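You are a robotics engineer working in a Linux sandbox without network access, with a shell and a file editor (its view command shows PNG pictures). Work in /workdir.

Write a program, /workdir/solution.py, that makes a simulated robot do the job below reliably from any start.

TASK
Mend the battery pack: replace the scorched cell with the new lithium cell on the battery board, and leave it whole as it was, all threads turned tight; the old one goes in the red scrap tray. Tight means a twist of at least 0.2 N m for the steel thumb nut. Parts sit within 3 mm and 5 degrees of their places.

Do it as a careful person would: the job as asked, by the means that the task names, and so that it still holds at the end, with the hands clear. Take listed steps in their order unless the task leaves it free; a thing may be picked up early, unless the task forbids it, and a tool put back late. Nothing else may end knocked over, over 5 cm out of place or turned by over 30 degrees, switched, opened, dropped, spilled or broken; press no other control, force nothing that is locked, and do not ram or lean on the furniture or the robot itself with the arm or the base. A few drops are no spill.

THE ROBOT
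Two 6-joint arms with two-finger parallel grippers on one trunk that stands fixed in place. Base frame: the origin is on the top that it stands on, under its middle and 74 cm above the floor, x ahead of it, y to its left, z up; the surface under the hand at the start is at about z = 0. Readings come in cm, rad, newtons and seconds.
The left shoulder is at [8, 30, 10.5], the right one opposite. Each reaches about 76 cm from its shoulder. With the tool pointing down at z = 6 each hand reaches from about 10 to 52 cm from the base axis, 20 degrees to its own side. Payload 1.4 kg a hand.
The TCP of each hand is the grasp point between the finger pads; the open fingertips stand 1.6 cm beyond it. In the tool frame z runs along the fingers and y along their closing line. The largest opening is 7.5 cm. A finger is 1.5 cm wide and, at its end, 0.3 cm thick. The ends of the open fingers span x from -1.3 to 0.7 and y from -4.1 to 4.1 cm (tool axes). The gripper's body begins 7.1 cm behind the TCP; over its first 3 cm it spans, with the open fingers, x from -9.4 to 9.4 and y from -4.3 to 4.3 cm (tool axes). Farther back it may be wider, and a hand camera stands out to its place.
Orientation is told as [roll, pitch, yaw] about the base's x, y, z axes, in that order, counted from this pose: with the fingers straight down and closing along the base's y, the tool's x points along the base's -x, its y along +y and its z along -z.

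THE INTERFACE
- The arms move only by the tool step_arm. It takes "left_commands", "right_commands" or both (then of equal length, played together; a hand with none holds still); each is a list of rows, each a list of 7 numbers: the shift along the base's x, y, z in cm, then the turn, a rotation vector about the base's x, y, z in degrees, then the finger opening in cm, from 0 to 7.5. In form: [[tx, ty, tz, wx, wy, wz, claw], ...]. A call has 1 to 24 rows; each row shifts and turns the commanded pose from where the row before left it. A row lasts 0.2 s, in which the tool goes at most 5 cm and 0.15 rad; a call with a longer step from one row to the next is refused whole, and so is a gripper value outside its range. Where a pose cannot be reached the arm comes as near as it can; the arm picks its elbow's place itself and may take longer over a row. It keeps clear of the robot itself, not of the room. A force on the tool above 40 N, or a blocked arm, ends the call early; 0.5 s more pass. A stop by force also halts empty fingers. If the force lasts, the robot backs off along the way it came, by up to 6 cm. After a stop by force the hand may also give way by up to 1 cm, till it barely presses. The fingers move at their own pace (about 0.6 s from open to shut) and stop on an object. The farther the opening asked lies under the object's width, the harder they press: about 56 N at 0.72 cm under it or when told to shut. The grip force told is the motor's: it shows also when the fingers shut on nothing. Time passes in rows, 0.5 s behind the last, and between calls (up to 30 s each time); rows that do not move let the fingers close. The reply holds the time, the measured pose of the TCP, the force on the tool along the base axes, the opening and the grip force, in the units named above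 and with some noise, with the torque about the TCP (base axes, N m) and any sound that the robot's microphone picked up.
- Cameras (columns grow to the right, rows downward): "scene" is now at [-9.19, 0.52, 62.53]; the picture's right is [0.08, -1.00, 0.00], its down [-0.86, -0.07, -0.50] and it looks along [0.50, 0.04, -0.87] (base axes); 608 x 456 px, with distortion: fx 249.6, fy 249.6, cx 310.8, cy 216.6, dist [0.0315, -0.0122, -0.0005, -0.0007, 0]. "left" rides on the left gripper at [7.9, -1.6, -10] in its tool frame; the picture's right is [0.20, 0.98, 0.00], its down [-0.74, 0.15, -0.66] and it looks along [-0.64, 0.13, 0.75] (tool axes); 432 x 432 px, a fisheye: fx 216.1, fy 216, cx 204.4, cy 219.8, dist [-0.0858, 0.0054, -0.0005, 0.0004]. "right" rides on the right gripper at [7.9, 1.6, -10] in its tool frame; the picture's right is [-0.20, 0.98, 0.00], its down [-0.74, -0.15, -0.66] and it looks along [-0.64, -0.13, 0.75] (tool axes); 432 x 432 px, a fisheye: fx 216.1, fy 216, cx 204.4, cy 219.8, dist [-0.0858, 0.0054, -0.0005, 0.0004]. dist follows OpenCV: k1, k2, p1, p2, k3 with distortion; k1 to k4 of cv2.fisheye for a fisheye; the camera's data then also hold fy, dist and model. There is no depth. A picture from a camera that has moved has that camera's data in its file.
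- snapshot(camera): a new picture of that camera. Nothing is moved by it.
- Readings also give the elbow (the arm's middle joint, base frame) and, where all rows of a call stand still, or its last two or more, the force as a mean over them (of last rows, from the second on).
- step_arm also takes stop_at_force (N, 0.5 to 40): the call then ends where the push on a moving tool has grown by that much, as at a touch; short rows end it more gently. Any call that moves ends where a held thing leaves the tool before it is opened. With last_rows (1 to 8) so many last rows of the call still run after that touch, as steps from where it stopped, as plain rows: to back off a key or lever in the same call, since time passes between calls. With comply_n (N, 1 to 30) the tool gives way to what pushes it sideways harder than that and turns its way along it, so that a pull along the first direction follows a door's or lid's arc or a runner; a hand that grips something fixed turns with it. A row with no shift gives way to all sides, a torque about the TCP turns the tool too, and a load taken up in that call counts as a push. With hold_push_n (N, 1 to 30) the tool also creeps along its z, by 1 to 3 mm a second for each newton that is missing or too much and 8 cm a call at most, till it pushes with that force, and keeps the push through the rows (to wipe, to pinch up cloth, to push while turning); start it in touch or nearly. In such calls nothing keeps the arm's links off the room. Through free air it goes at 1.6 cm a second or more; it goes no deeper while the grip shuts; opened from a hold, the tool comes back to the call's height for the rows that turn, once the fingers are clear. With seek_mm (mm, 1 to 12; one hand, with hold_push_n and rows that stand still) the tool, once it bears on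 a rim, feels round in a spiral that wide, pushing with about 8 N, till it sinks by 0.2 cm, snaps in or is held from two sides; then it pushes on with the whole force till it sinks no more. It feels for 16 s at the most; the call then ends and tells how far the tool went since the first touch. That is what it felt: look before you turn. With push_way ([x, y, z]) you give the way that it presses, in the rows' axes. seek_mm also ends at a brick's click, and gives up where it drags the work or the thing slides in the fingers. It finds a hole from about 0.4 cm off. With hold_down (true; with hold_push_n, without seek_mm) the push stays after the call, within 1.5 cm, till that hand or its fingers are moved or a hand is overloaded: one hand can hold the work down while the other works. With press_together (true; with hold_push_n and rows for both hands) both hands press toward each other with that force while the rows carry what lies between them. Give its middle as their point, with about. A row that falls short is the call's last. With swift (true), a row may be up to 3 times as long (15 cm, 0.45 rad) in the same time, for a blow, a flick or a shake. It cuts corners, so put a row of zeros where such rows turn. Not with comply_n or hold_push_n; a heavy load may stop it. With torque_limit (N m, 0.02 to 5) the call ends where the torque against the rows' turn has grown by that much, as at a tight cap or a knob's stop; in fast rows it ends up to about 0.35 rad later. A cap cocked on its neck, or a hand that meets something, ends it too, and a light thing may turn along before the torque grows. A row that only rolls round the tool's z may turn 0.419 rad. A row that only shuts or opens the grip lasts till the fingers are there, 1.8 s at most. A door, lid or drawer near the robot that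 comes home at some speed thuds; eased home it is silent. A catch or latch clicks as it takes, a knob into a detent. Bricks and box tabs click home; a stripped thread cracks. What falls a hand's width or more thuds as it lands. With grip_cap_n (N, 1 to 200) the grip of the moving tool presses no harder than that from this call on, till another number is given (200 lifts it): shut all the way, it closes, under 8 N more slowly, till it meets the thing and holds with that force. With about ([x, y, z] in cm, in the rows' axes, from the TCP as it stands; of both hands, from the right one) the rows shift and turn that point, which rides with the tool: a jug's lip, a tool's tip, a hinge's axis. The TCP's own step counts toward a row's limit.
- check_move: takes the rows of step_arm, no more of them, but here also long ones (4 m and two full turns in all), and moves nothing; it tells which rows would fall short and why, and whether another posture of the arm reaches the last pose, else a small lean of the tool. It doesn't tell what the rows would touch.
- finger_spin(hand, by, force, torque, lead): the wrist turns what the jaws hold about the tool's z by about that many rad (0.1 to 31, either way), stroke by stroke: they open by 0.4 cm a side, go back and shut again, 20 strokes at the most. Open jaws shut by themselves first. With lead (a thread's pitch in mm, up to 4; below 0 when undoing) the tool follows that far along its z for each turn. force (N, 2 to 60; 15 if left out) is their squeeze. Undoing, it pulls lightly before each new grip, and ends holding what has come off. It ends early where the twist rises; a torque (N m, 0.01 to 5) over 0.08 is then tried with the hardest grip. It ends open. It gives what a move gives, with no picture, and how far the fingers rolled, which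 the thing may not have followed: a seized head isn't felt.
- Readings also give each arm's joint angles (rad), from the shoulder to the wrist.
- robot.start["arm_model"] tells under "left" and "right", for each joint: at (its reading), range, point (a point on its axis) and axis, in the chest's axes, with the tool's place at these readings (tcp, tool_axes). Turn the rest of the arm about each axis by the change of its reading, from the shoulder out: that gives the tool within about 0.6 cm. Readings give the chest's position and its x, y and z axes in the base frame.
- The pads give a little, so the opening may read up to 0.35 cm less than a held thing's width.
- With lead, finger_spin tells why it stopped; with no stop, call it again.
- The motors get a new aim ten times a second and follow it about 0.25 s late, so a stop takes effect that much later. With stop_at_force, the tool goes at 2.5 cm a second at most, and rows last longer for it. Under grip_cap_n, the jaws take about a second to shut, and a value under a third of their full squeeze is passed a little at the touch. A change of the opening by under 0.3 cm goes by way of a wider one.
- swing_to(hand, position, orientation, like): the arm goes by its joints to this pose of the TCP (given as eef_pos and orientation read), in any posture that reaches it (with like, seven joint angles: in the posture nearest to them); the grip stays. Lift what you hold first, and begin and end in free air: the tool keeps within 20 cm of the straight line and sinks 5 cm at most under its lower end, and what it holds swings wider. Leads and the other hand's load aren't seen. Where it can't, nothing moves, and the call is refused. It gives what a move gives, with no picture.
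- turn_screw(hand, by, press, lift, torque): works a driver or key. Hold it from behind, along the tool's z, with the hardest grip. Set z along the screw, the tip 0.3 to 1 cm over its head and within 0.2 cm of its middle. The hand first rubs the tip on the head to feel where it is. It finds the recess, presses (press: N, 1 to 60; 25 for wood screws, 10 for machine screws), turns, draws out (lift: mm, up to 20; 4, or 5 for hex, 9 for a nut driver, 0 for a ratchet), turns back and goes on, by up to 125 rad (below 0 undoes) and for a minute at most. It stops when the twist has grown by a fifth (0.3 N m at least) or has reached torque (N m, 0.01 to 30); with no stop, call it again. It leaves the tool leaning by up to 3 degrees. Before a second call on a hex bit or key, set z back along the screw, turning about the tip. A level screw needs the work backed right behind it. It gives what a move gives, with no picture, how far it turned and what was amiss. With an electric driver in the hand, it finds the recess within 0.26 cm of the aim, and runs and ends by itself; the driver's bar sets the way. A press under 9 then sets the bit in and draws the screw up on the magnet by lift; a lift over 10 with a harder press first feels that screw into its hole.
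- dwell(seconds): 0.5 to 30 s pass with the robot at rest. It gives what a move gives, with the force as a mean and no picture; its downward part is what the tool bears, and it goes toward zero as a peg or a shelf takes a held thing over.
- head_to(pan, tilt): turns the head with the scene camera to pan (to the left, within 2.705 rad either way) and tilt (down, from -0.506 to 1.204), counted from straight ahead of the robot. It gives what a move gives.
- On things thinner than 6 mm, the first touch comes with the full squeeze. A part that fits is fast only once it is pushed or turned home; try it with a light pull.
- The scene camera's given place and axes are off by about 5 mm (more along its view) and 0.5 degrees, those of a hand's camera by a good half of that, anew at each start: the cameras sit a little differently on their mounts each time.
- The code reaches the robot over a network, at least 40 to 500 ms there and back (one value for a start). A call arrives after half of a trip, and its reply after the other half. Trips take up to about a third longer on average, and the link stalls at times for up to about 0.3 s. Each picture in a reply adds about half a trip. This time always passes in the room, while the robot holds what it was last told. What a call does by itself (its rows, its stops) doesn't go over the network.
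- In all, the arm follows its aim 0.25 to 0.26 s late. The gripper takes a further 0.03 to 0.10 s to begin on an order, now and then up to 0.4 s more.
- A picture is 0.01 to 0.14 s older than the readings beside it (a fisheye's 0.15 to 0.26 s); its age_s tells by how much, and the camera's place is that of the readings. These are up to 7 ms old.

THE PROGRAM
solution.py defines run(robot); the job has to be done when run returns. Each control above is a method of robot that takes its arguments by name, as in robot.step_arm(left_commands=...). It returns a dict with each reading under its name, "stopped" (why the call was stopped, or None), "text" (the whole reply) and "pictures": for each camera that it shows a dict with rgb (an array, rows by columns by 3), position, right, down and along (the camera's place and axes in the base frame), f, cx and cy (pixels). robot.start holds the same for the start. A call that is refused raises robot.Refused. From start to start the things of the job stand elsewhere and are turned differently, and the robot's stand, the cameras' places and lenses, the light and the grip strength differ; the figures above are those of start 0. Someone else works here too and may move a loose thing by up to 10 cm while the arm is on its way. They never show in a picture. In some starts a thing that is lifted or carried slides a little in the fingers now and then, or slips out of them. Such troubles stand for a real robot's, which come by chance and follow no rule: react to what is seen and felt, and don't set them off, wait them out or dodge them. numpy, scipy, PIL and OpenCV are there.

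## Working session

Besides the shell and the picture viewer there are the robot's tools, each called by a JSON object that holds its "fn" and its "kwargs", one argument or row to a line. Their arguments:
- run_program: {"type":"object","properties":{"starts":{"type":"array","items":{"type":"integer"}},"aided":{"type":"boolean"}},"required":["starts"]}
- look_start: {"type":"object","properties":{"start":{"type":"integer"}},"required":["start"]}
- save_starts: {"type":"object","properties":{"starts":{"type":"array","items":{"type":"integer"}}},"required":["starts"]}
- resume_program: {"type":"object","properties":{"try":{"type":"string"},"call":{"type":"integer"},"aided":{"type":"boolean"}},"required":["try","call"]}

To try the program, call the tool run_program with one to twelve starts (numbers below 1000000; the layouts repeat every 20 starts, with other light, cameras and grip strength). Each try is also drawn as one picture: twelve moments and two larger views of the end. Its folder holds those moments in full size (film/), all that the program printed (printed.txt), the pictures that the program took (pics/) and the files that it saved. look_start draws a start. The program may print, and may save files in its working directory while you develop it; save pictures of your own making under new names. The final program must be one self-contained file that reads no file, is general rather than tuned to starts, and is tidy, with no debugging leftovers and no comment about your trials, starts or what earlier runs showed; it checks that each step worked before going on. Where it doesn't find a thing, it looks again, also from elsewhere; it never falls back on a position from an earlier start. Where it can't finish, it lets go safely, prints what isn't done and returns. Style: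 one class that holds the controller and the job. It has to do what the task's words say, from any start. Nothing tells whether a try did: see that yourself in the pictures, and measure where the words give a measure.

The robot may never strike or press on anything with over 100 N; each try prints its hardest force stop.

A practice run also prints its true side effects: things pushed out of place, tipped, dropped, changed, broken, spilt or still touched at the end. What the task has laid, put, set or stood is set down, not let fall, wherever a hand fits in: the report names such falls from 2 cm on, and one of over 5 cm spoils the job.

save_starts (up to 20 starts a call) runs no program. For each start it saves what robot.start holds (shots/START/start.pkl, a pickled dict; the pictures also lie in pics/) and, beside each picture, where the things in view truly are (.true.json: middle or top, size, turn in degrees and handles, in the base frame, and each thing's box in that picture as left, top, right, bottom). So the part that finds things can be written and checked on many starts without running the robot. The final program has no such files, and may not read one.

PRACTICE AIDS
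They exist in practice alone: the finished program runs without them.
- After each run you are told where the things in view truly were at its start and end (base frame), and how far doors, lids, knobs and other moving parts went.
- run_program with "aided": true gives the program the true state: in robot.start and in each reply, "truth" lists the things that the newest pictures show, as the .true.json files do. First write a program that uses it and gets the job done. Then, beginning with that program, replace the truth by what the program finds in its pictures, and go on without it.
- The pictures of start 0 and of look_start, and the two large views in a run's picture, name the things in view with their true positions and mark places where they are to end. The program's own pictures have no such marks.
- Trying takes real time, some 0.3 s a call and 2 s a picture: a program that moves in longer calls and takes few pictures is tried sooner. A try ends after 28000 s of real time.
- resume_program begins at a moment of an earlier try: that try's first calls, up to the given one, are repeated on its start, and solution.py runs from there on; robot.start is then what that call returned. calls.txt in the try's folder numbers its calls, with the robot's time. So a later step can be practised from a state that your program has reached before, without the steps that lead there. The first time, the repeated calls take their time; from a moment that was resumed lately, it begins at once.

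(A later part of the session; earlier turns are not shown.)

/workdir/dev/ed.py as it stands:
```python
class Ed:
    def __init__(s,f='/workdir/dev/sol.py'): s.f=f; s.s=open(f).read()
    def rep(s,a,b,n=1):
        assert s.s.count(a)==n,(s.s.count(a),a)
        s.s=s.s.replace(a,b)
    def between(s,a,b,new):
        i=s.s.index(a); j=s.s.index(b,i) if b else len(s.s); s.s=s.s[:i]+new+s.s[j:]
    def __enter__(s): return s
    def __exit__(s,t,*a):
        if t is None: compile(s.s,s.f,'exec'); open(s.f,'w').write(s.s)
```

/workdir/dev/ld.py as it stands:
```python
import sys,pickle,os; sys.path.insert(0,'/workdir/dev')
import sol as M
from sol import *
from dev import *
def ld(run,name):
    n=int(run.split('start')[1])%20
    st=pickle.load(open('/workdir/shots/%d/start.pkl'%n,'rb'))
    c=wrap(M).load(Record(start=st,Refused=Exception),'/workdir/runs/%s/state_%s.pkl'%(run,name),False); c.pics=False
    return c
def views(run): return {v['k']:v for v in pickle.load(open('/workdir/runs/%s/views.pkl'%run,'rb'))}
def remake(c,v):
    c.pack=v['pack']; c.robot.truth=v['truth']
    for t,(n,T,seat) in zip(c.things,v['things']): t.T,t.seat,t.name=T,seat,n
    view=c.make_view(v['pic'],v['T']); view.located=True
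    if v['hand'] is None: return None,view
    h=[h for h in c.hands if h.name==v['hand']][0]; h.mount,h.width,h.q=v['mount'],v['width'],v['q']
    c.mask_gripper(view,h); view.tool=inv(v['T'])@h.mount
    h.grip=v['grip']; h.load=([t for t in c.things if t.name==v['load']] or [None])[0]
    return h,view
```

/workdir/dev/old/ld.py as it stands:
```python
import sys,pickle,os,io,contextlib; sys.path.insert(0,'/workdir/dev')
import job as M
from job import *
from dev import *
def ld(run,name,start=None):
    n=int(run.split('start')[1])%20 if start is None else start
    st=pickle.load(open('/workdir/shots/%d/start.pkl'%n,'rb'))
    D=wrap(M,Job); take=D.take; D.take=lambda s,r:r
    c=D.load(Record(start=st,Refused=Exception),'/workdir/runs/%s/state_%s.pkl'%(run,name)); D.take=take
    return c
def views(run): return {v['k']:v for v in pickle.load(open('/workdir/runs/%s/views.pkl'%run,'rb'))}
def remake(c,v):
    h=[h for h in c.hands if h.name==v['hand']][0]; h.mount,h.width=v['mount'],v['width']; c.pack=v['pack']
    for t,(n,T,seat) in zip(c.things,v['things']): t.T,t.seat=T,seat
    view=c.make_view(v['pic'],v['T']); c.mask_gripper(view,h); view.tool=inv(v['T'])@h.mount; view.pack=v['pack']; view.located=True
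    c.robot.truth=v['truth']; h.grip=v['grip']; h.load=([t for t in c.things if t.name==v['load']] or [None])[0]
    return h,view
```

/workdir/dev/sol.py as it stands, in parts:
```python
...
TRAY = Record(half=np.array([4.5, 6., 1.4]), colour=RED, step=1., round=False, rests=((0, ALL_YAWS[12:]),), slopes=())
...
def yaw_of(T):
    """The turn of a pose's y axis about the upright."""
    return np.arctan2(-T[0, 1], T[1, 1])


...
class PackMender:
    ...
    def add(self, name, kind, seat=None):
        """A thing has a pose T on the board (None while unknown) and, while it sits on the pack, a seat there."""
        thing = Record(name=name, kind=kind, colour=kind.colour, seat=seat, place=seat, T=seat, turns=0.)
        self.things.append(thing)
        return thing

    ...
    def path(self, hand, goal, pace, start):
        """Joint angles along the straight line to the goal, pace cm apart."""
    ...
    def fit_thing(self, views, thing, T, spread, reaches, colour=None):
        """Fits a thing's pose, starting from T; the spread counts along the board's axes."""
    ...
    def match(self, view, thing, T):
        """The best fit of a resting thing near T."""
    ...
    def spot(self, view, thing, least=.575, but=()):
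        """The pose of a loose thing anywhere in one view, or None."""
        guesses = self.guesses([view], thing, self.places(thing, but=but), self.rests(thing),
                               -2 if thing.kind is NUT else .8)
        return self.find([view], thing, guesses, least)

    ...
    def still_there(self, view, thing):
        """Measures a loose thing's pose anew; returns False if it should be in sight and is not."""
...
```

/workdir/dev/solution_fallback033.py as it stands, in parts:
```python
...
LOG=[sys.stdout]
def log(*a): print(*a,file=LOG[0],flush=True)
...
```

View /workdir/runs/035_start136/film.png

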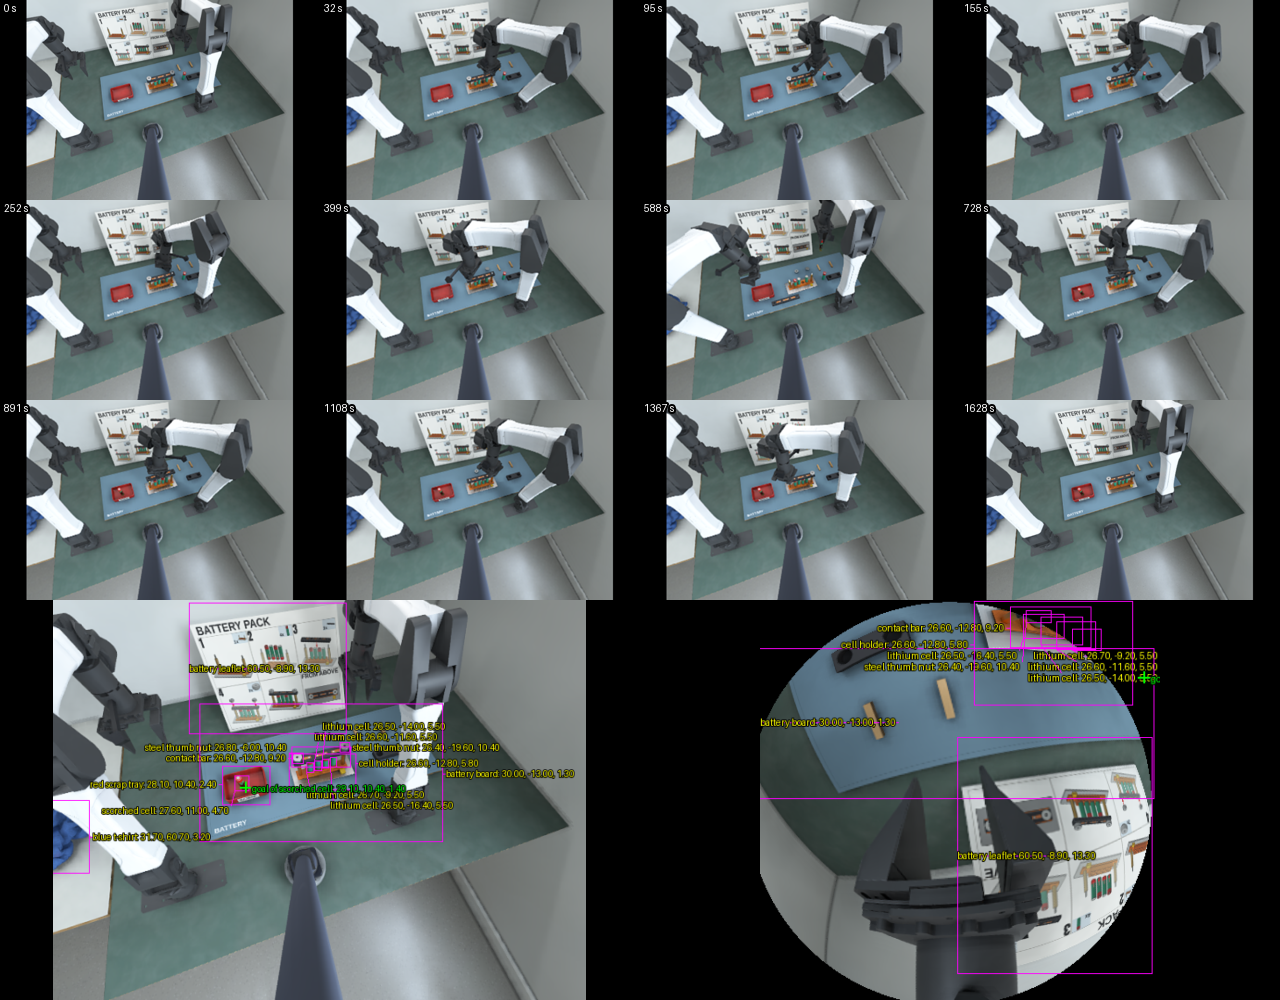

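```bash
cd /workdir; ls runs/035_start136/pics | head -8; cat runs/035_start136/pics/$(ls runs/035_start136/pics | grep json | sed -n 9p) | cut -c1-600; echo; for d in runs/035_start*; do python3 - $d <<'P'
import sys,glob,os,json
d=sys.argv[1]
calls=[l.split() for l in open(d+'/calls.txt') if l[0].isdigit()]
dw=[(c[0],c[1]) for c in calls if c[-1]=='dwell']
sc=[os.path.basename(f)[:-10] for f in sorted(glob.glob(d+'/pics/*scene.png'))]
print(d[9:],'scene pics',sc,'dwell',dw)
P
done
```

```text
000_left.json
000_left.png
000_right.json
000_right.png
000_scene.json
000_scene.png
001_scene.json
001_scene.png
{"position": [25.77, -9.7, 21.9], "right": [0.992, 0.1261, 0.0085], "down": [0.071, -0.6115, 0.7881], "along": [0.1046, -0.7812, -0.6155], "f": 216.1, "cx": 204.4, "cy": 219.8, "fy": 216.0, "dist": [-0.0858, 0.0054, -0.0005, 0.0004], "model": "fisheye", "age_s": 0.247}

start1004 scene pics ['000', '001', '002', '014', '429', '430'] dwell [('528', '1084.3'), ('681', '1413.9')]
start136 scene pics ['000', '001', '002', '014', '331', '528'] dwell [('652', '1176.0'), ('838', '1546.2'), ('870', '1594.6')]
start137 scene pics ['000', '001', '002', '013'] dwell [('505', '860.4'), ('547', '921.2'), ('669', '1131.3'), ('716', '1221.6')]
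start138 scene pics ['000', '001', '002', '013'] dwell [('520', '897.9'), ('553', '946.4'), ('709', '1239.7')]
start139 scene pics ['000', '001', '002', '014'] dwell [('501', '942.9'), ('648', '1226.3'), ('683', '1278.6'), ('717', '1328.3')]
start140 scene pics ['000', '001', '002', '013'] dwell [('493', '844.8'), ('526', '889.0')]
start141 scene pics ['000', '001', '002', '013'] dwell [('509', '861.9'), ('662', '1128.6')]
start142 scene pics ['000', '001', '002', '013'] dwell [('515', '892.8'), ('666', '1174.1')]
start143 scene pics ['000', '001', '002', '014'] dwell [('487', '1031.4'), ('624', '1330.2')]
start2009 scene pics ['000', '001', '002', '013', '385', '386', '414', '415', '464'] dwell [('365', '647.0'), ('621', '1083.4')]
start3015 scene pics ['000', '001', '002', '013', '598', '599'] dwell [('522', '896.4'), ('693', '1213.3')]
start4011 scene pics ['000', '001', '002', '014'] dwell [('506', '978.5'), ('657', '1280.7')]
```

```bash
cd /workdir; cat > dev/mp.py <<'P'
import sys,glob,cv2,numpy as np,os
run,cols,size=sys.argv[1],int(sys.argv[2]),int(sys.argv[3]); ims=[]
for rng in sys.argv[4:]:
    a,b=map(int,rng.split('-'))
    for f in sorted(glob.glob('/workdir/runs/%s/pics/*.png'%run)):
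        n=int(os.path.basename(f)[:3])
        if a<=n<=b:
            im=cv2.imread(f)
            im=im[60:360,170:470] if 'scene' in f else im[::-1,::-1][40:400,36:396]
            im=cv2.resize((255*(im/255.)**.75).astype(np.uint8),(size,size),interpolation=cv2.INTER_AREA); cv2.putText(im,os.path.basename(f)[:-4],(3,14),0,.5,(0,255,255),1); ims.append(im)
while len(ims)%cols: ims.append(np.zeros_like(ims[0]))
cv2.imwrite('/workdir/v/m.png',np.vstack([np.hstack(ims[i:i+cols]) for i in range(0,len(ims),cols)])); print(len(ims))
P
python3 dev/mp.py 035_start136 5 300 300-345; ls runs/035_start136/pics | grep png | awk -F_ '$1>=345 && $1<=560' | tr '\n' ' '
```

```text
15
347_left.png 351_left.png 355_left.png 358_right.png 362_right.png 367_right.png 369_right.png 375_right.png 378_right.png 382_right.png 385_right.png 387_right.png 389_right.png 397_right.png 403_right.png 405_right.png 409_right.png 412_right.png 416_right.png 418_right.png 431_right.png 433_right.png 441_right.png 443_right.png 450_right.png 454_right.png 461_right.png 463_right.png 469_right.png 471_right.png 476_right.png 479_right.png 483_right.png 485_right.png 492_right.png 494_right.png 500_right.png 502_right.png 508_right.png 510_right.png 517_right.png 519_right.png 528_scene.png 532_right.png 536_right.png 541_right.png 543_right.png 548_right.png 551_right.png 554_right.png 556_right.png 
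```

View /workdir/v/m.png

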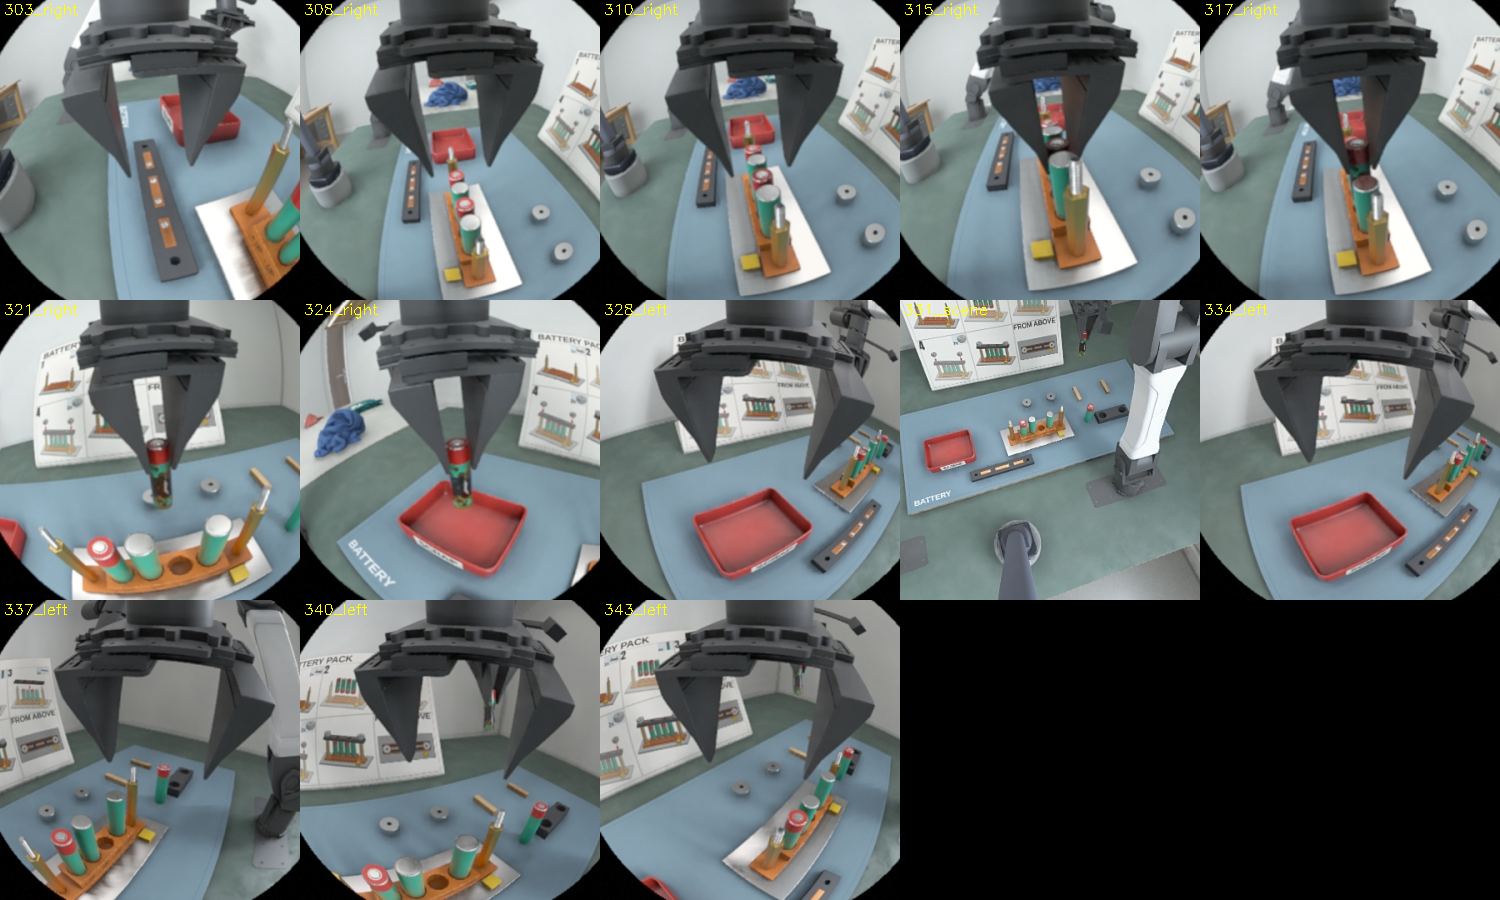

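```bash
cd /workdir; python3 dev/mp.py 035_start136 6 250 346-369 454-552; cp v/m.png v/m1.png; python3 dev/mp.py 035_start2009 6 250 356-470; cp v/m.png v/m2.png; grep -h "find.*scrap tray" runs/03[34]_*/log.txt | sed 's/ *find [0-9]* //; s/\] \[.*/]/' | sort | awk '{print}' | cut -c1-110
```

```text
36
36
examine scrap tray False [(23, 0.17), (43, 0.37), (28, 0.21), (12, 0.08), (8, 0.06), (8, 0.06)]
examine scrap tray False [(30, 0.22), (52, 0.38), (7, 0.05), (30, 0.22), (27, 0.2), (9, 0.06)]
examine scrap tray False [(38, 0.28), (32, 0.23), (10, 0.07), (26, 0.19), (6, 0.04), (9, 0.07)]
examine scrap tray False [(64, 0.47), (66, 0.5), (11, 0.08), (42, 0.31), (38, 0.28), (8, 0.07)]
examine scrap tray True [(49, 0.43), (84, 0.62), (9, 0.07), (12, 0.11), (3, 0.02), (3, 0.02)]
spot scrap tray False [(0, 0.0)]
spot scrap tray False [(39, 0.28), (12, 0.09), (30, 0.22), (13, 0.1), (14, 0.1), (15, 0.11)]
spot scrap tray False [(43, 0.31), (7, 0.06), (32, 0.23), (26, 0.18), (9, 0.07), (16, 0.12)]
spot scrap tray False [(45, 0.3), (40, 0.28), (27, 0.21), (40, 0.28), (15, 0.11), (30, 0.24)]
spot scrap tray False [(46, 0.33), (53, 0.42), (13, 0.1), (12, 0.09), (28, 0.21), (26, 0.19)]
spot scrap tray False [(47, 0.35), (25, 0.19), (36, 0.26), (7, 0.05), (22, 0.16), (11, 0.08)]
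spot scrap tray False [(51, 0.37), (26, 0.19), (41, 0.31), (5, 0.04), (6, 0.04), (12, 0.09)]
spot scrap tray False [(52, 0.37), (33, 0.24), (9, 0.06), (16, 0.12), (7, 0.05), (6, 0.04)]
spot scrap tray False [(52, 0.37), (65, 0.46), (35, 0.27), (5, 0.04), (18, 0.13), (27, 0.2)]
spot scrap tray False [(54, 0.39), (22, 0.16), (47, 0.36), (7, 0.05), (20, 0.15), (8, 0.06)]
spot scrap tray False [(54, 0.39), (68, 0.48), (35, 0.27), (5, 0.04), (11, 0.08), (28, 0.21)]
spot scrap tray False [(55, 0.4), (28, 0.2), (32, 0.24), (21, 0.15), (21, 0.15), (34, 0.26)]
spot scrap tray False [(55, 0.4), (68, 0.48), (34, 0.26), (5, 0.04), (23, 0.18), (27, 0.2)]
spot scrap tray False [(56, 0.39), (30, 0.22), (9, 0.06), (26, 0.19), (18, 0.13), (24, 0.18)]
spot scrap tray False [(56, 0.42), (11, 0.08), (52, 0.49), (43, 0.34), (26, 0.21), (6, 0.05)]
spot scrap tray False [(58, 0.42), (9, 0.06), (9, 0.07), (28, 0.21), (30, 0.22), (52, 0.4)]
spot scrap tray False [(61, 0.44), (41, 0.31), (52, 0.39), (12, 0.09), (29, 0.21), (49, 0.35)]
spot scrap tray False [(62, 0.44), (20, 0.14), (31, 0.24), (33, 0.25), (22, 0.16), (29, 0.21)]
spot scrap tray False [(65, 0.46), (33, 0.25), (11, 0.08), (11, 0.08), (29, 0.22), (15, 0.11)]
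spot scrap tray False [(65, 0.56), (57, 0.47), (31, 0.3), (33, 0.31), (5, 0.05), (30, 0.22)]
spot scrap tray False [(66, 0.47), (33, 0.25), (6, 0.04), (12, 0.09), (44, 0.33), (14, 0.11)]
spot scrap tray False [(67, 0.48), (22, 0.16), (50, 0.38), (41, 0.31), (18, 0.13), (49, 0.36)]
spot scrap tray False [(67, 0.48), (6, 0.04), (30, 0.22), (11, 0.08), (8, 0.06), (10, 0.07)]
spot scrap tray False [(68, 0.48), (33, 0.24), (5, 0.04), (12, 0.09), (15, 0.11), (32, 0.24)]
spot scrap tray False [(70, 0.5), (36, 0.26), (33, 0.24), (33, 0.25), (7, 0.05), (18, 0.13)]
spot scrap tray False [(71, 0.5), (11, 0.08), (32, 0.24), (10, 0.07), (20, 0.15), (8, 0.06)]
spot scrap tray False [(72, 0.51), (32, 0.24), (8, 0.06), (11, 0.08), (16, 0.12), (7, 0.05)]
spot scrap tray False []
spot scrap tray False []
spot scrap tray False []
spot scrap tray True [(104, 0.68), (28, 0.18), (57, 0.38), (29, 0.19), (41, 0.27), (39, 0.26)]
spot scrap tray True [(108, 0.71), (30, 0.2), (48, 0.32), (54, 0.36), (42, 0.28), (58, 0.38)]
spot scrap tray True [(112, 0.74), (25, 0.16), (40, 0.26), (55, 0.36), (50, 0.33), (56, 0.37)]
spot scrap tray True [(114, 0.75), (32, 0.21), (41, 0.27), (60, 0.39), (45, 0.3), (42, 0.28)]
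spot scrap tray True [(116, 0.76), (58, 0.38), (25, 0.16), (30, 0.2), (45, 0.3), (57, 0.38)]
spot scrap tray True [(117, 0.77), (19, 0.12), (51, 0.34), (33, 0.22), (36, 0.24), (36, 0.24)]
spot scrap tray True [(117, 0.77), (23, 0.15), (41, 0.27), (60, 0.39), (38, 0.25), (58, 0.38)]
spot scrap tray True [(117, 0.77), (29, 0.19), (27, 0.18), (58, 0.38), (42, 0.28), (37, 0.24)]
spot scrap tray True [(117, 0.77), (59, 0.39), (29, 0.19), (36, 0.24), (38, 0.25), (57, 0.38)]
spot scrap tray True [(118, 0.78), (54, 0.36), (36, 0.24), (56, 0.37), (52, 0.34), (56, 0.37)]
spot scrap tray True [(118, 0.78), (62, 0.41), (35, 0.23), (57, 0.38), (43, 0.28), (58, 0.38)]
spot scrap tray True [(118, 0.78), (63, 0.41), (29, 0.19), (40, 0.26), (47, 0.31), (57, 0.38)]
spot scrap tray True [(120, 0.79), (30, 0.2), (59, 0.39), (41, 0.27), (48, 0.32), (41, 0.27)]
spot scrap tray True [(120, 0.79), (61, 0.4), (27, 0.18), (26, 0.17), (45, 0.3), (36, 0.24)]
spot scrap tray True [(120, 0.79), (62, 0.41), (22, 0.14), (28, 0.18), (44, 0.29), (57, 0.38)]
spot scrap tray True [(121, 0.8), (62, 0.41), (34, 0.22), (29, 0.19), (50, 0.33), (57, 0.38)]
spot scrap tray True [(122, 0.8), (25, 0.16), (38, 0.25), (47, 0.31), (48, 0.32), (42, 0.28)]
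spot scrap tray True [(123, 0.81), (56, 0.37), (44, 0.29), (60, 0.39), (46, 0.3), (58, 0.38)]
spot scrap tray True [(123, 0.81), (62, 0.41), (27, 0.18), (49, 0.32), (58, 0.38), (36, 0.24)]
spot scrap tray True [(124, 0.82), (26, 0.17), (49, 0.32), (60, 0.39), (49, 0.32), (57, 0.38)]
spot scrap tray True [(124, 0.82), (64, 0.42), (43, 0.28), (25, 0.16), (47, 0.31), (57, 0.38)]
spot scrap tray True [(125, 0.82), (34, 0.22), (24, 0.16), (56, 0.37), (56, 0.42), (13, 0.11)]
spot scrap tray True [(125, 0.82), (62, 0.41), (35, 0.23), (30, 0.2), (35, 0.23), (57, 0.38)]
spot scrap tray True [(42, 0.35), (5, 0.04), (31, 0.35), (35, 0.24), (44, 0.41), (9, 0.09)]
spot scrap tray True [(42, 0.35), (5, 0.04), (31, 0.35), (39, 0.46), (35, 0.24), (44, 0.41)]
spot scrap tray True [(5, 0.04), (31, 0.35), (35, 0.24), (44, 0.41), (7, 0.06), (26, 0.19)]
spot scrap tray True [(69, 0.49), (87, 0.61), (49, 0.38), (4, 0.03), (6, 0.04), (8, 0.06)]
spot scrap tray True [(93, 0.61), (32, 0.21), (59, 0.39), (38, 0.25), (37, 0.24), (55, 0.36)]
spot scrap tray True [(95, 0.67), (42, 0.3), (45, 0.3), (27, 0.21), (40, 0.28), (15, 0.11)]
still_there scrap tray False [(42, 0.3), (39, 0.28)]
still_there scrap tray False [(52, 0.37), (52, 0.37)]
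still_there scrap tray False [(53, 0.37), (56, 0.39)]
still_there scrap tray False [(60, 0.43), (61, 0.44)]
still_there scrap tray True [(60, 0.5), (65, 0.56), (57, 0.47)]
still_there scrap tray True [(63, 0.46), (58, 0.42)]
still_there scrap tray True [(65, 0.46), (52, 0.37), (65, 0.46)]
still_there scrap tray True [(65, 0.46), (65, 0.46)]
still_there scrap tray True [(66, 0.46), (67, 0.48)]
still_there scrap tray True [(66, 0.47), (66, 0.47)]
still_there scrap tray True [(66, 0.48), (46, 0.33)]
still_there scrap tray True [(67, 0.48), (55, 0.4), (68, 0.48)]
still_there scrap tray True [(68, 0.49), (54, 0.39), (68, 0.48)]
still_there scrap tray True [(68, 0.5), (47, 0.35)]
still_there scrap tray True [(68, 0.5), (56, 0.42), (30, 0.22)]
still_there scrap tray True [(69, 0.49), (68, 0.48)]
still_there scrap tray True [(70, 0.5), (54, 0.39), (22, 0.16)]
still_there scrap tray True [(71, 0.5), (72, 0.51)]
still_there scrap tray True [(72, 0.51), (55, 0.4), (28, 0.2)]
still_there scrap tray True [(73, 0.52), (51, 0.37), (26, 0.19)]
still_there scrap tray True [(73, 0.52), (71, 0.5)]
still_there scrap tray True [(75, 0.54), (62, 0.44), (20, 0.14)]
still_there scrap tray True [(83, 0.59), (70, 0.5), (36, 0.26)]
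still_there scrap tray True [(86, 0.61), (67, 0.48), (22, 0.16)]
```

View /workdir/v/m1.png

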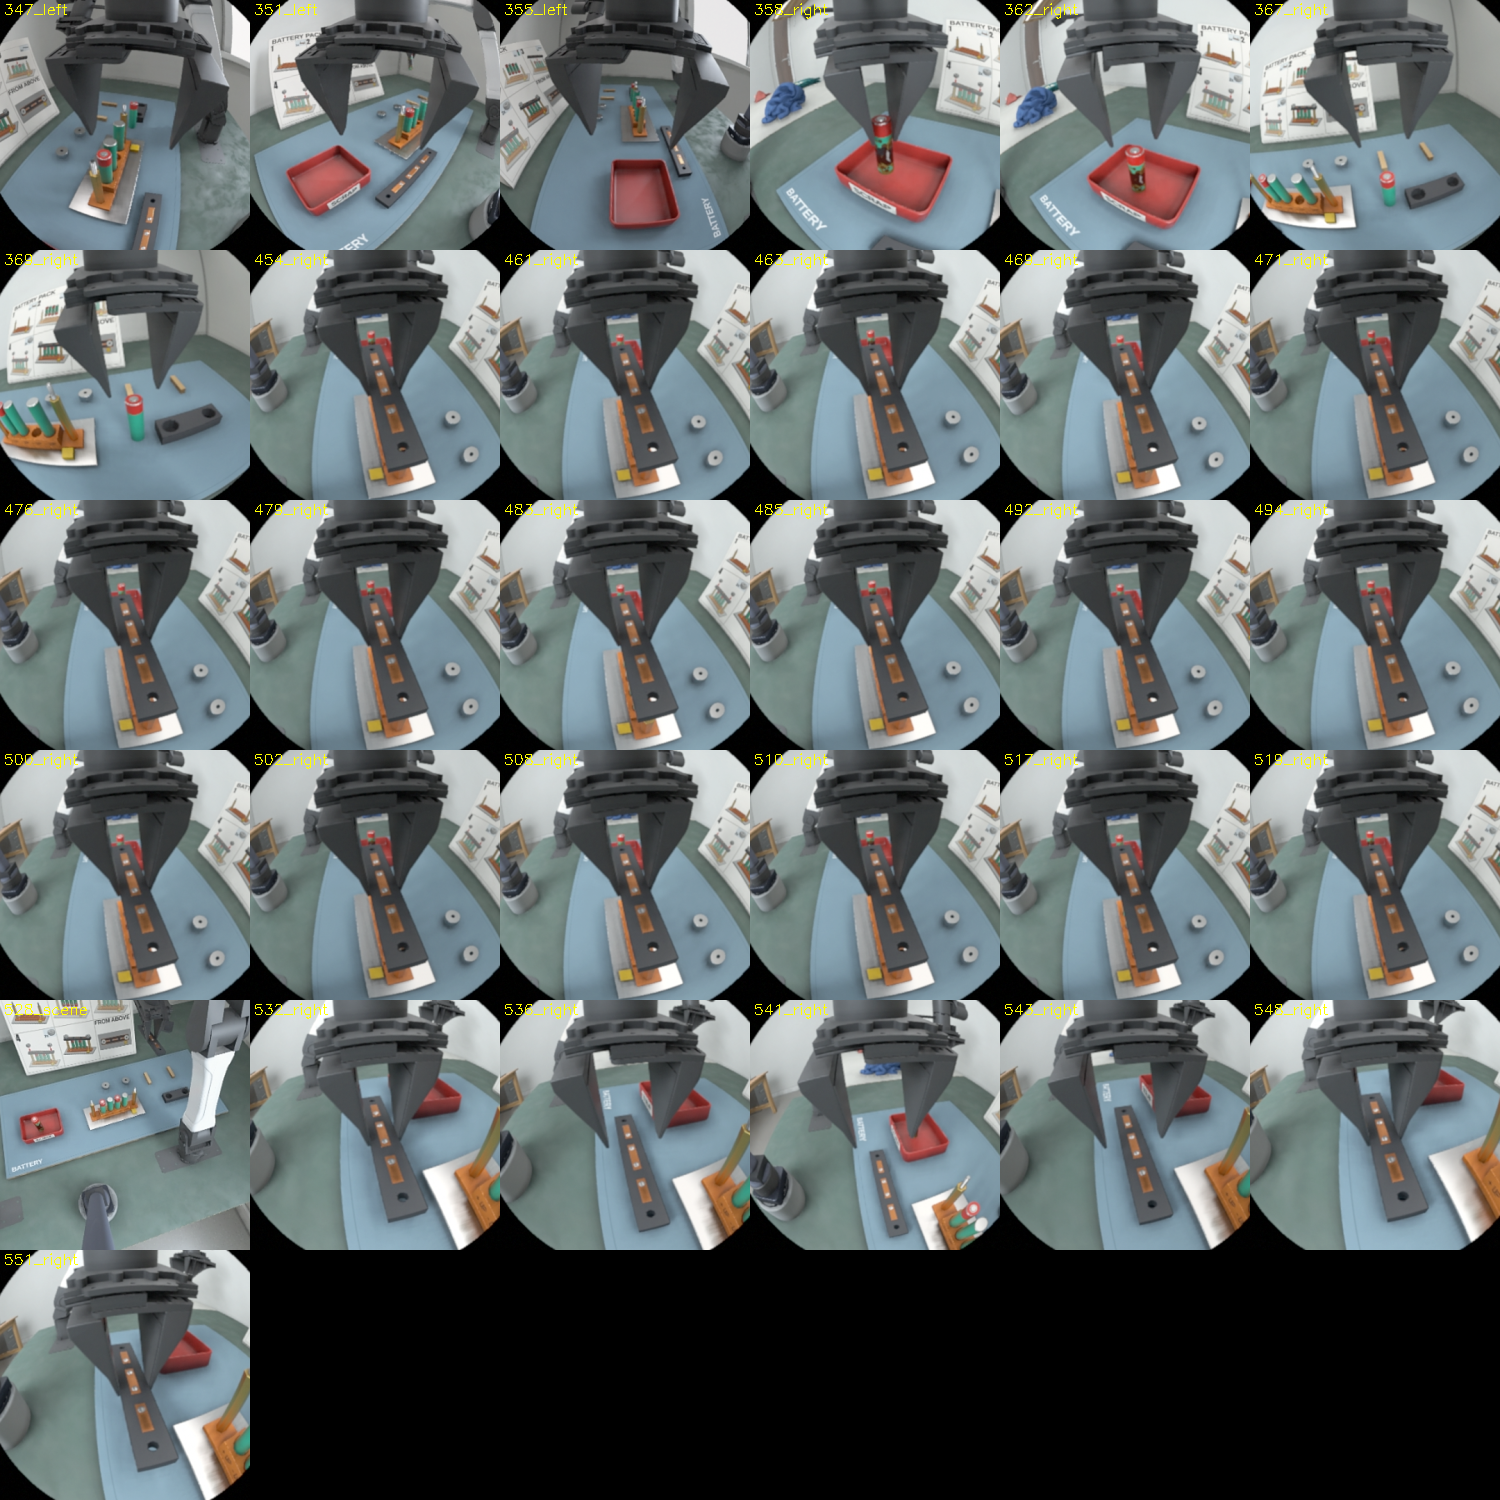

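```bash
cd /workdir; grep "still_there scrap tray\|examine scrap tray" runs/03[34]_*/log.txt | awk '{print $1,$3,$4,$7,$8,$9}' | grep False; python3 - <<'P'
import cv2,glob,re,numpy as np
ims=[]
for f in sorted(glob.glob('/workdir/runs/03[34]_*/log.txt')):
    for l in open(f):
        m=re.match(r'   find (\d+) (still_there|examine) scrap tray (\w+)',l)
        if m and m[3]=='False' and len(ims)<6:
            im=cv2.imread(glob.glob(f[:-7]+'d%03d_*'%int(m[1]))[0]); ims.append(im[250:800,130:730])
cv2.imwrite('/workdir/v/m.png',np.vstack([np.hstack(ims[:3]),np.hstack(ims[3:6])]))
P
```

```text
runs/033_start116/log.txt: 69 still_there False [(60, 0.43),
runs/033_start116/log.txt: 71 examine False [(30, 0.22),
runs/033_start116/log.txt: 75 examine False [(64, 0.47),
runs/033_start116/log.txt: 90 examine False [(38, 0.28),
runs/033_start116/log.txt: 93 examine False [(23, 0.17),
runs/033_start121/log.txt: 73 still_there False [(53, 0.37),
runs/034_start124/log.txt: 68 still_there False [(42, 0.3),
runs/034_start129/log.txt: 81 still_there False [(52, 0.37),
```

View /workdir/v/m.png

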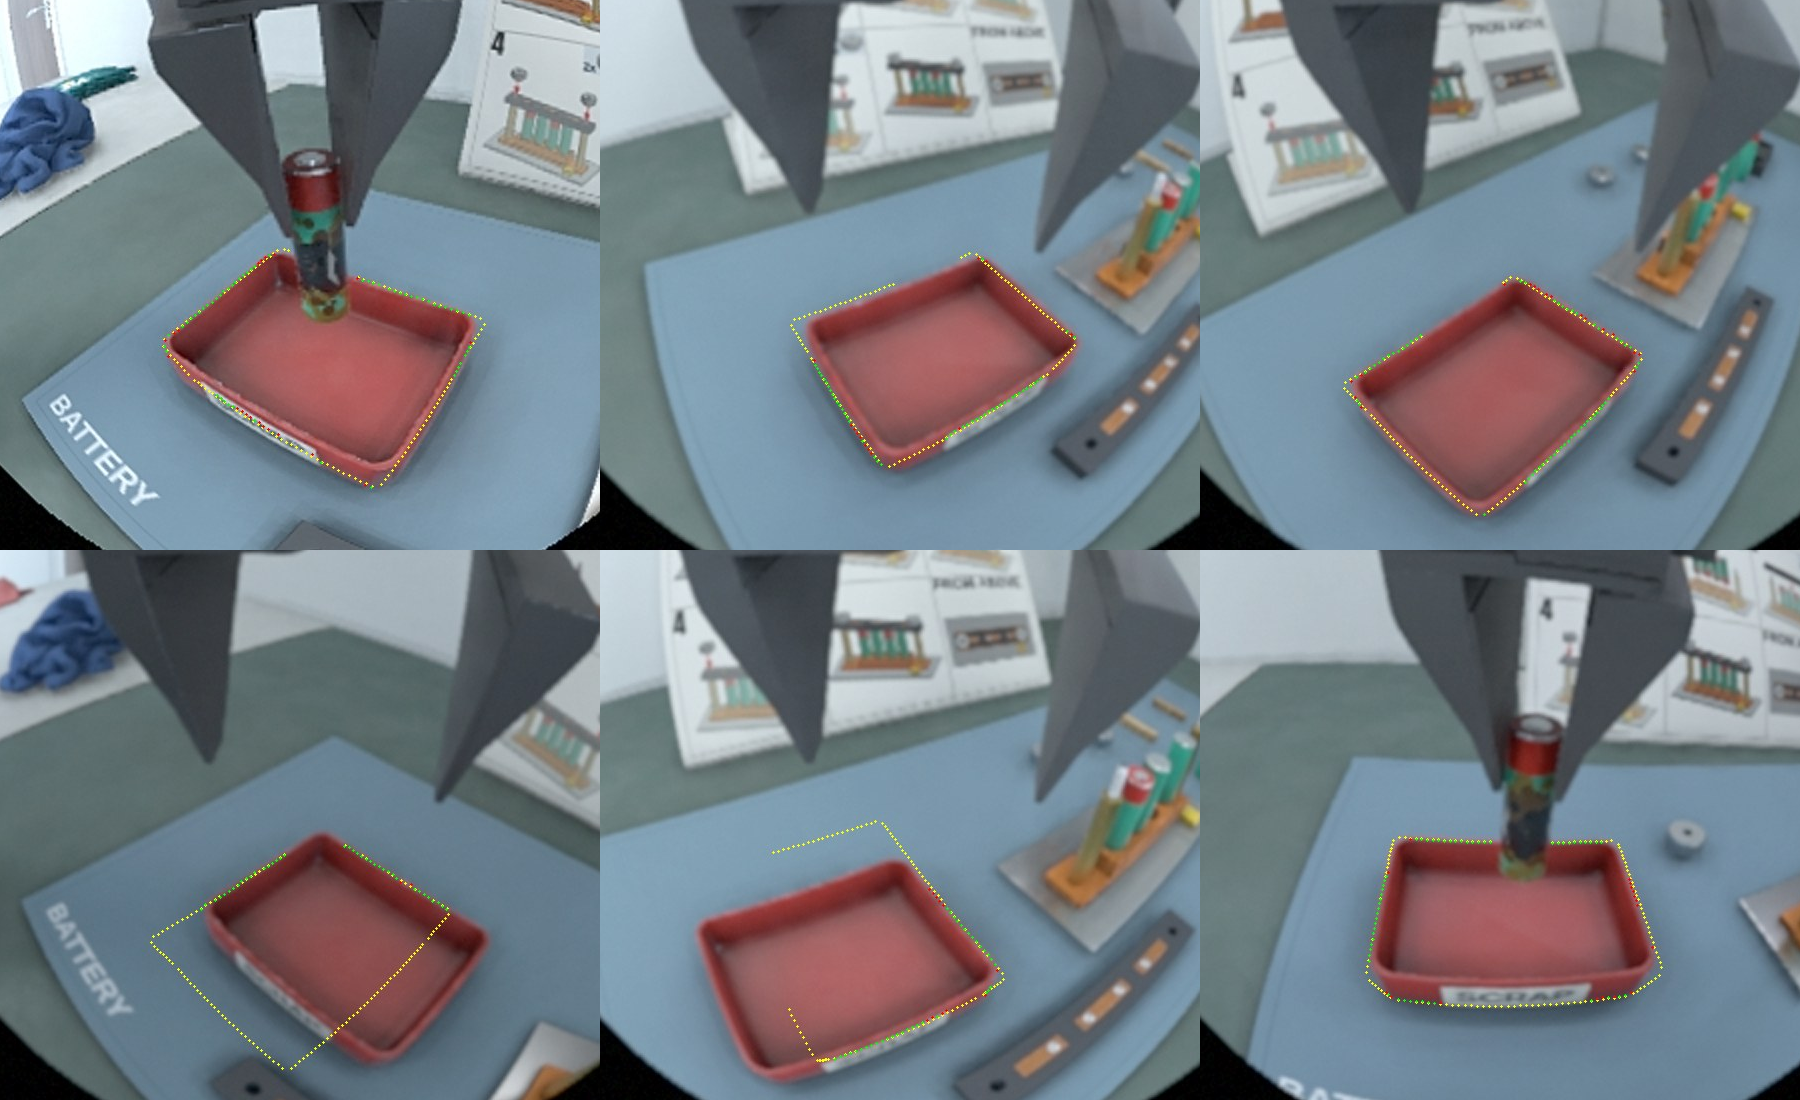

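View /workdir/v/m2.png

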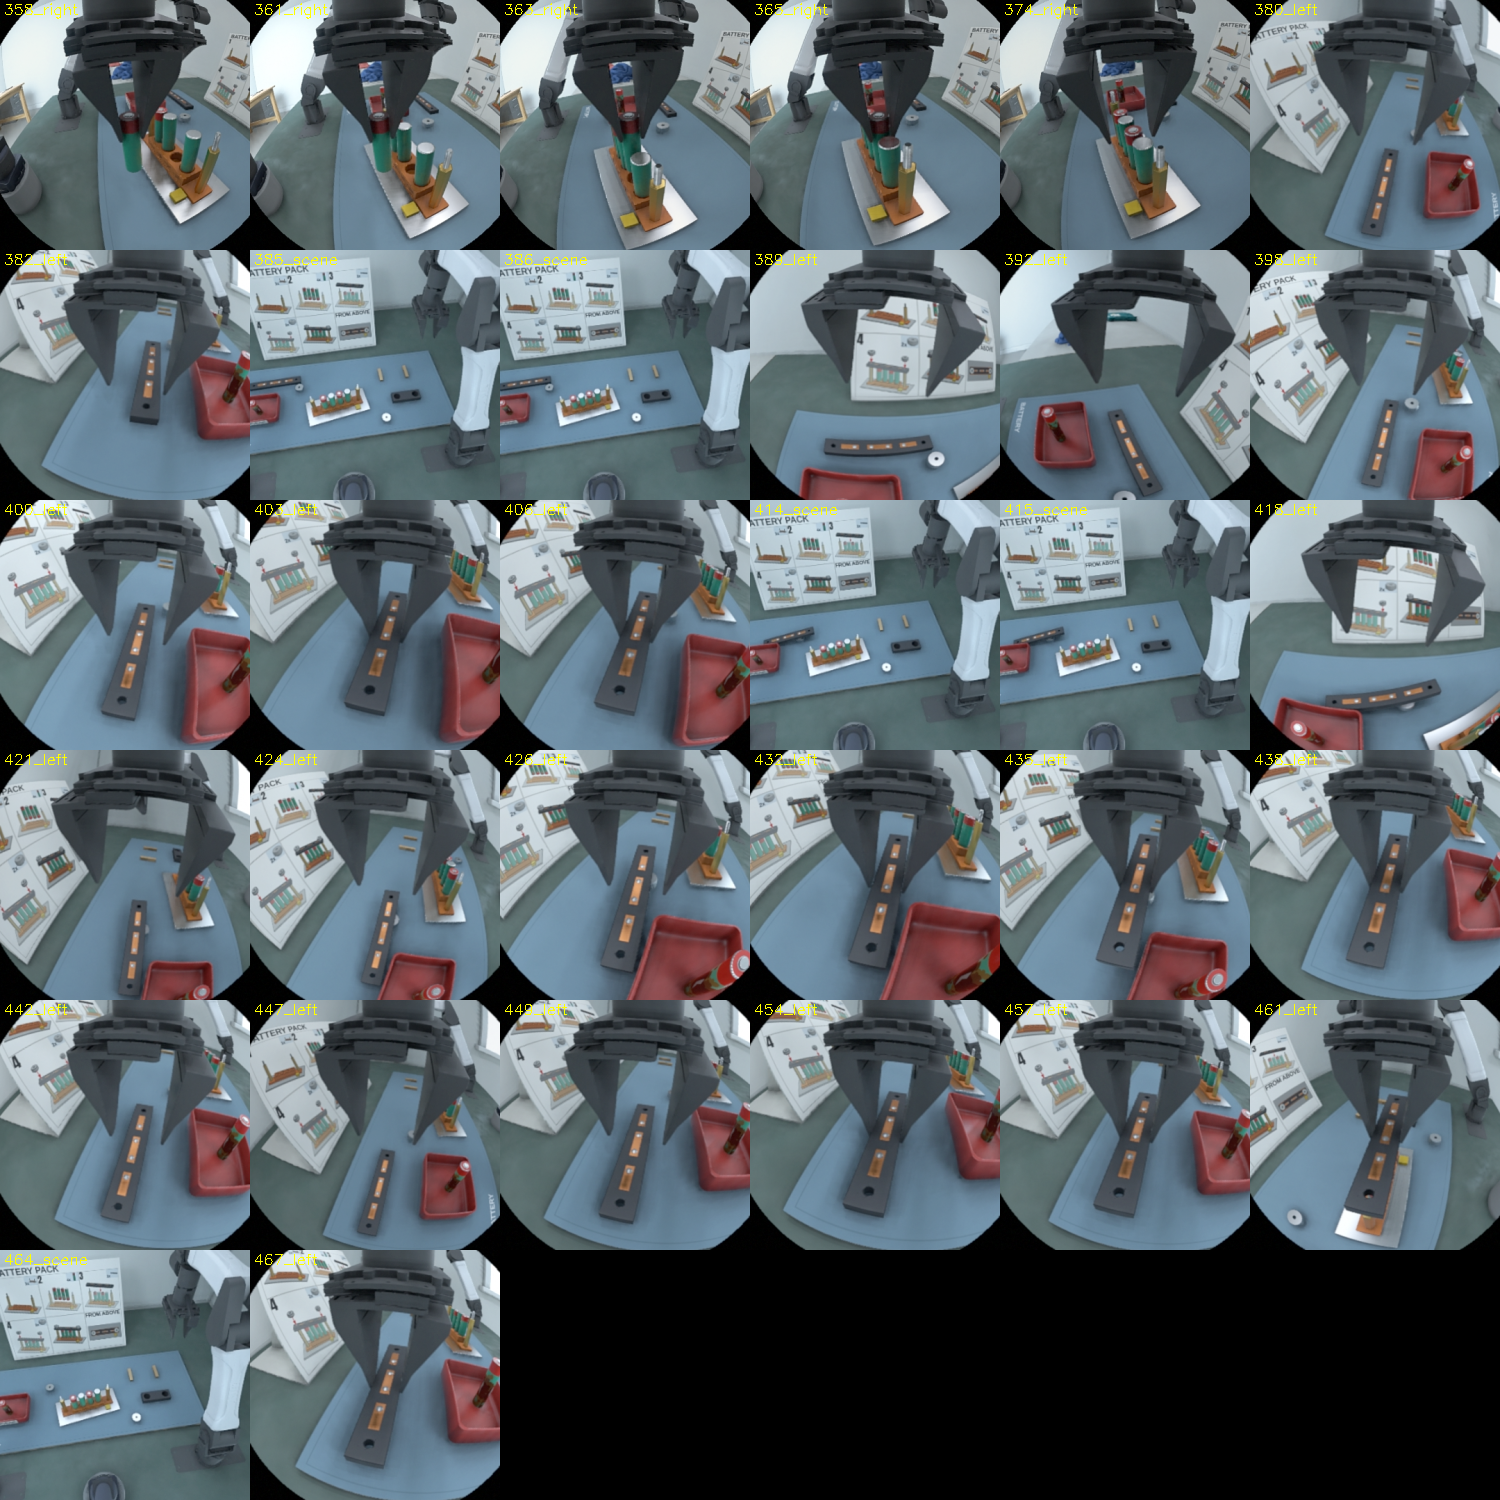

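```bash
cd /workdir/dev; cat > e37.py <<'P'
from ed import Ed
with Ed() as e:
    e.rep("""abs(e) < .8
""","""abs(e) < reaches[-1] * 8 / 15
""")
    e.rep("""        fits = [self.fit_thing([view], thing, T, spread, [*np.ceil(size * np.array(reaches)), 1.5])
                for reaches in ((.6, .3), (.25, .25))]
""","""        last = max(1.5, .35 * size * (thing.kind is TRAY))          # the tray's shape is known only roughly
        fits = [self.fit_thing([view], thing, T, spread, [*np.ceil(size * np.array(reaches)).clip(last), last])
                for reaches in ((.6, .3), (.25, .25))]
""")
P
python3 e37.py; grep -n "fit_thing(\|self.align(\|self.locate(" -A1 sol.py | grep -o "([0-9., ]*[0-9])" | sort | uniq -c
cat > t92.py <<'P'
from ld import *
import glob,re
LOG[0]=open(os.devnull,'w')
for f in sorted(glob.glob('/workdir/runs/03[34]_*/log.txt'))[int(sys.argv[1])::2]:
    run=f.split('/')[-2]; V=views(run); c=ld(run,'find_scorched'); T0=c.tray.T; k=None; done=set()
    for l in open(f):
        m=re.match(r' look (\d+)',l)
        if m: k=int(m[1]); lost='LOST' in l
        m=re.match(r'   find (\d+) (\w+) scrap tray (\w+)',l)
        if m and k and k not in done:
            done.add(k); h,view=remake(c,V[k]); c.tray.T=c.tray.T if c.tray.T is not None else T0
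            keep=c.tray.T
            T=c.spot(view,c.tray); ms=sorted([round(float(x.merit),2) for _,x in c.matches])[::-1]
            st=c.still_there(view,c.tray); ms2=max([round(float(x.merit),2) for _,x in c.matches])
            print(run[-3:],k,'LOST' if lost else '',m[2],m[3],'| spot',None if T is None else (T[:2,3]-T0[:2,3],round(np.degrees(yaw_of(T)-yaw_of(T0)))),ms[:4],'still',st,ms2,c.tray.T[:2,3]-T0[:2,3])
P
python3 t92.py 0 > o0.txt & python3 t92.py 1 > o1.txt; wait; cat o0.txt o1.txt | sed 's/array//g'
```

```text
      1 (.25, .25)
      1 (.6, .3)
      2 (0, 0, 0)
      1 (12, 8, 5, 3, 2, 1.5)
      1 (14, 11, 8, 5)
      2 (3, 2, 1.5)
      2 (5, 3, 2, 1.5)
      1 (5, 4, 3, 2)
      1 (6, 3, 2, 1.5)
      1 (7, 4, 2, 1.5)
112 65  spot False | spot None [0.57, 0.38, 0.37, 0.33] still True 0.75 [0.64 0.01]
114 65  spot False | spot None [0.56, 0.37, 0.35, 0.29] still True 0.76 [-0.02  0.23]
116 66  spot False | spot (([ 0.14, -0.08]), -3) [0.69, 0.45, 0.42, 0.37] still True 0.71 [ 0.14 -0.08]
116 70  examine False | spot None [0.57, 0.4, 0.35, 0.28] still False 0.31 [0. 0.]
116 74  examine False | spot (([ 0.56, -2.31]), -1) [0.72, 0.46, 0.36, 0.36] still False 0.36 [0. 0.]
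116 77  spot False | spot None [] still True 0.0 [0. 0.]
116 79  spot False | spot None [] still True 0.0 [0. 0.]
116 81  spot False | spot None [] still True 0.11 [0. 0.]
116 83  spot False | spot None [0.0] still True 0.0 [0. 0.]
116 85  spot False | spot (([ 0.49, -2.21]), -1) [0.73, 0.4, 0.34, 0.34] still False 0.34 [0. 0.]
116 87  spot True | spot (([ 0.78, -2.52]), -1) [0.94, 0.58, 0.44, 0.37] still False 0.53 [0. 0.]
116 89  examine False | spot (([ 0.69, -2.61]), -2) [0.6, 0.32, 0.29, 0.22] still False 0.33 [0. 0.]
116 92  examine False | spot (([ 0.79, -2.63]), -2) [0.68, 0.43, 0.28, 0.24] still False 0.43 [0. 0.]
116 95  examine True | spot (([ 0.58, -2.65]), -1) [0.81, 0.37, 0.37, 0.35] still False 0.38 [0. 0.]
116 97  spot False | spot None [0.55, 0.41, 0.34, 0.33] still True 0.72 [ 0.93 -2.91]
118 67  spot False | spot (([-0.35,  0.49]), 0) [0.69, 0.4, 0.34, 0.31] still True 0.69 [-0.35  0.49]
120 65  spot False | spot (([0.11, 0.28]), 0) [0.69, 0.27, 0.22, 0.21] still True 0.7 [0.11 0.28]
122 66  spot False | spot None [0.55, 0.33, 0.3, 0.28] still True 0.55 [-0.21  0.25]
124 65  spot False | spot (([0.13, 0.33]), 1) [0.65, 0.38, 0.31, 0.23] still True 0.65 [0.13 0.33]
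126 68  spot False | spot (([-0.03,  0.3 ]), 0) [0.7, 0.3, 0.27, 0.21] still True 0.7 [-0.03  0.3 ]
128 67  spot True | spot (([-0.01,  0.26]), 0) [0.75, 0.58, 0.4, 0.26] still True 0.75 [-0.01  0.26]
130 68  spot False | spot (([-0.03,  0.34]), 0) [0.7, 0.37, 0.28, 0.27] still True 0.7 [-0.03  0.34]
132 68  spot False | spot (([-0.05,  0.28]), 0) [0.7, 0.55, 0.39, 0.3] still True 0.7 [0.76 0.29]
134 66  spot False | spot None [0.57, 0.36, 0.3, 0.29] still True 0.74 [0.89 0.28]
113 65  spot False | spot None [0.56, 0.46, 0.4, 0.33] still True 0.74 [0.85 0.26]
115 88  spot False | spot (([0.83, 0.21]), 0) [0.69, 0.68, 0.34, 0.34] still True 0.69 [0.83 0.21]
117 65  spot False | spot (([0.68, 0.16]), 0) [0.58, 0.42, 0.41, 0.4] still True 0.74 [0.68 0.16]
119 65  spot False | spot (([0.76, 0.17]), 0) [0.58, 0.4, 0.35, 0.27] still True 0.74 [0.76 0.17]
121 70  spot False | spot (([-0.01,  0.27]), 0) [0.63, 0.35, 0.33, 0.26] still True 0.65 [-0.01  0.27]
123 66  spot False | spot (([0.44, 0.05]), 2) [0.63, 0.45, 0.38, 0.35] still True 0.74 [0.44 0.05]
125 65  spot False | spot (([-0.02,  0.28]), 0) [0.7, 0.56, 0.39, 0.3] still True 0.71 [0.82 0.29]
127 67  spot False | spot (([-0.05,  0.3 ]), 0) [0.65, 0.38, 0.28, 0.28] still True 0.65 [-0.05  0.3 ]
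129 78  spot False | spot (([0.02, 0.27]), -1) [0.6, 0.31, 0.27, 0.24] still True 0.6 [0.02 0.27]
131 66  spot False | spot None [0.55, 0.55, 0.38, 0.32] still True 0.62 [0.18 0.07]
133 66  spot False | spot (([-0.02,  0.25]), 0) [0.67, 0.55, 0.38, 0.31] still True 0.67 [0.81 0.27]
135 66  spot False | spot None [0.56, 0.35, 0.33, 0.28] still True 0.57 [-0.11  0.27]
```

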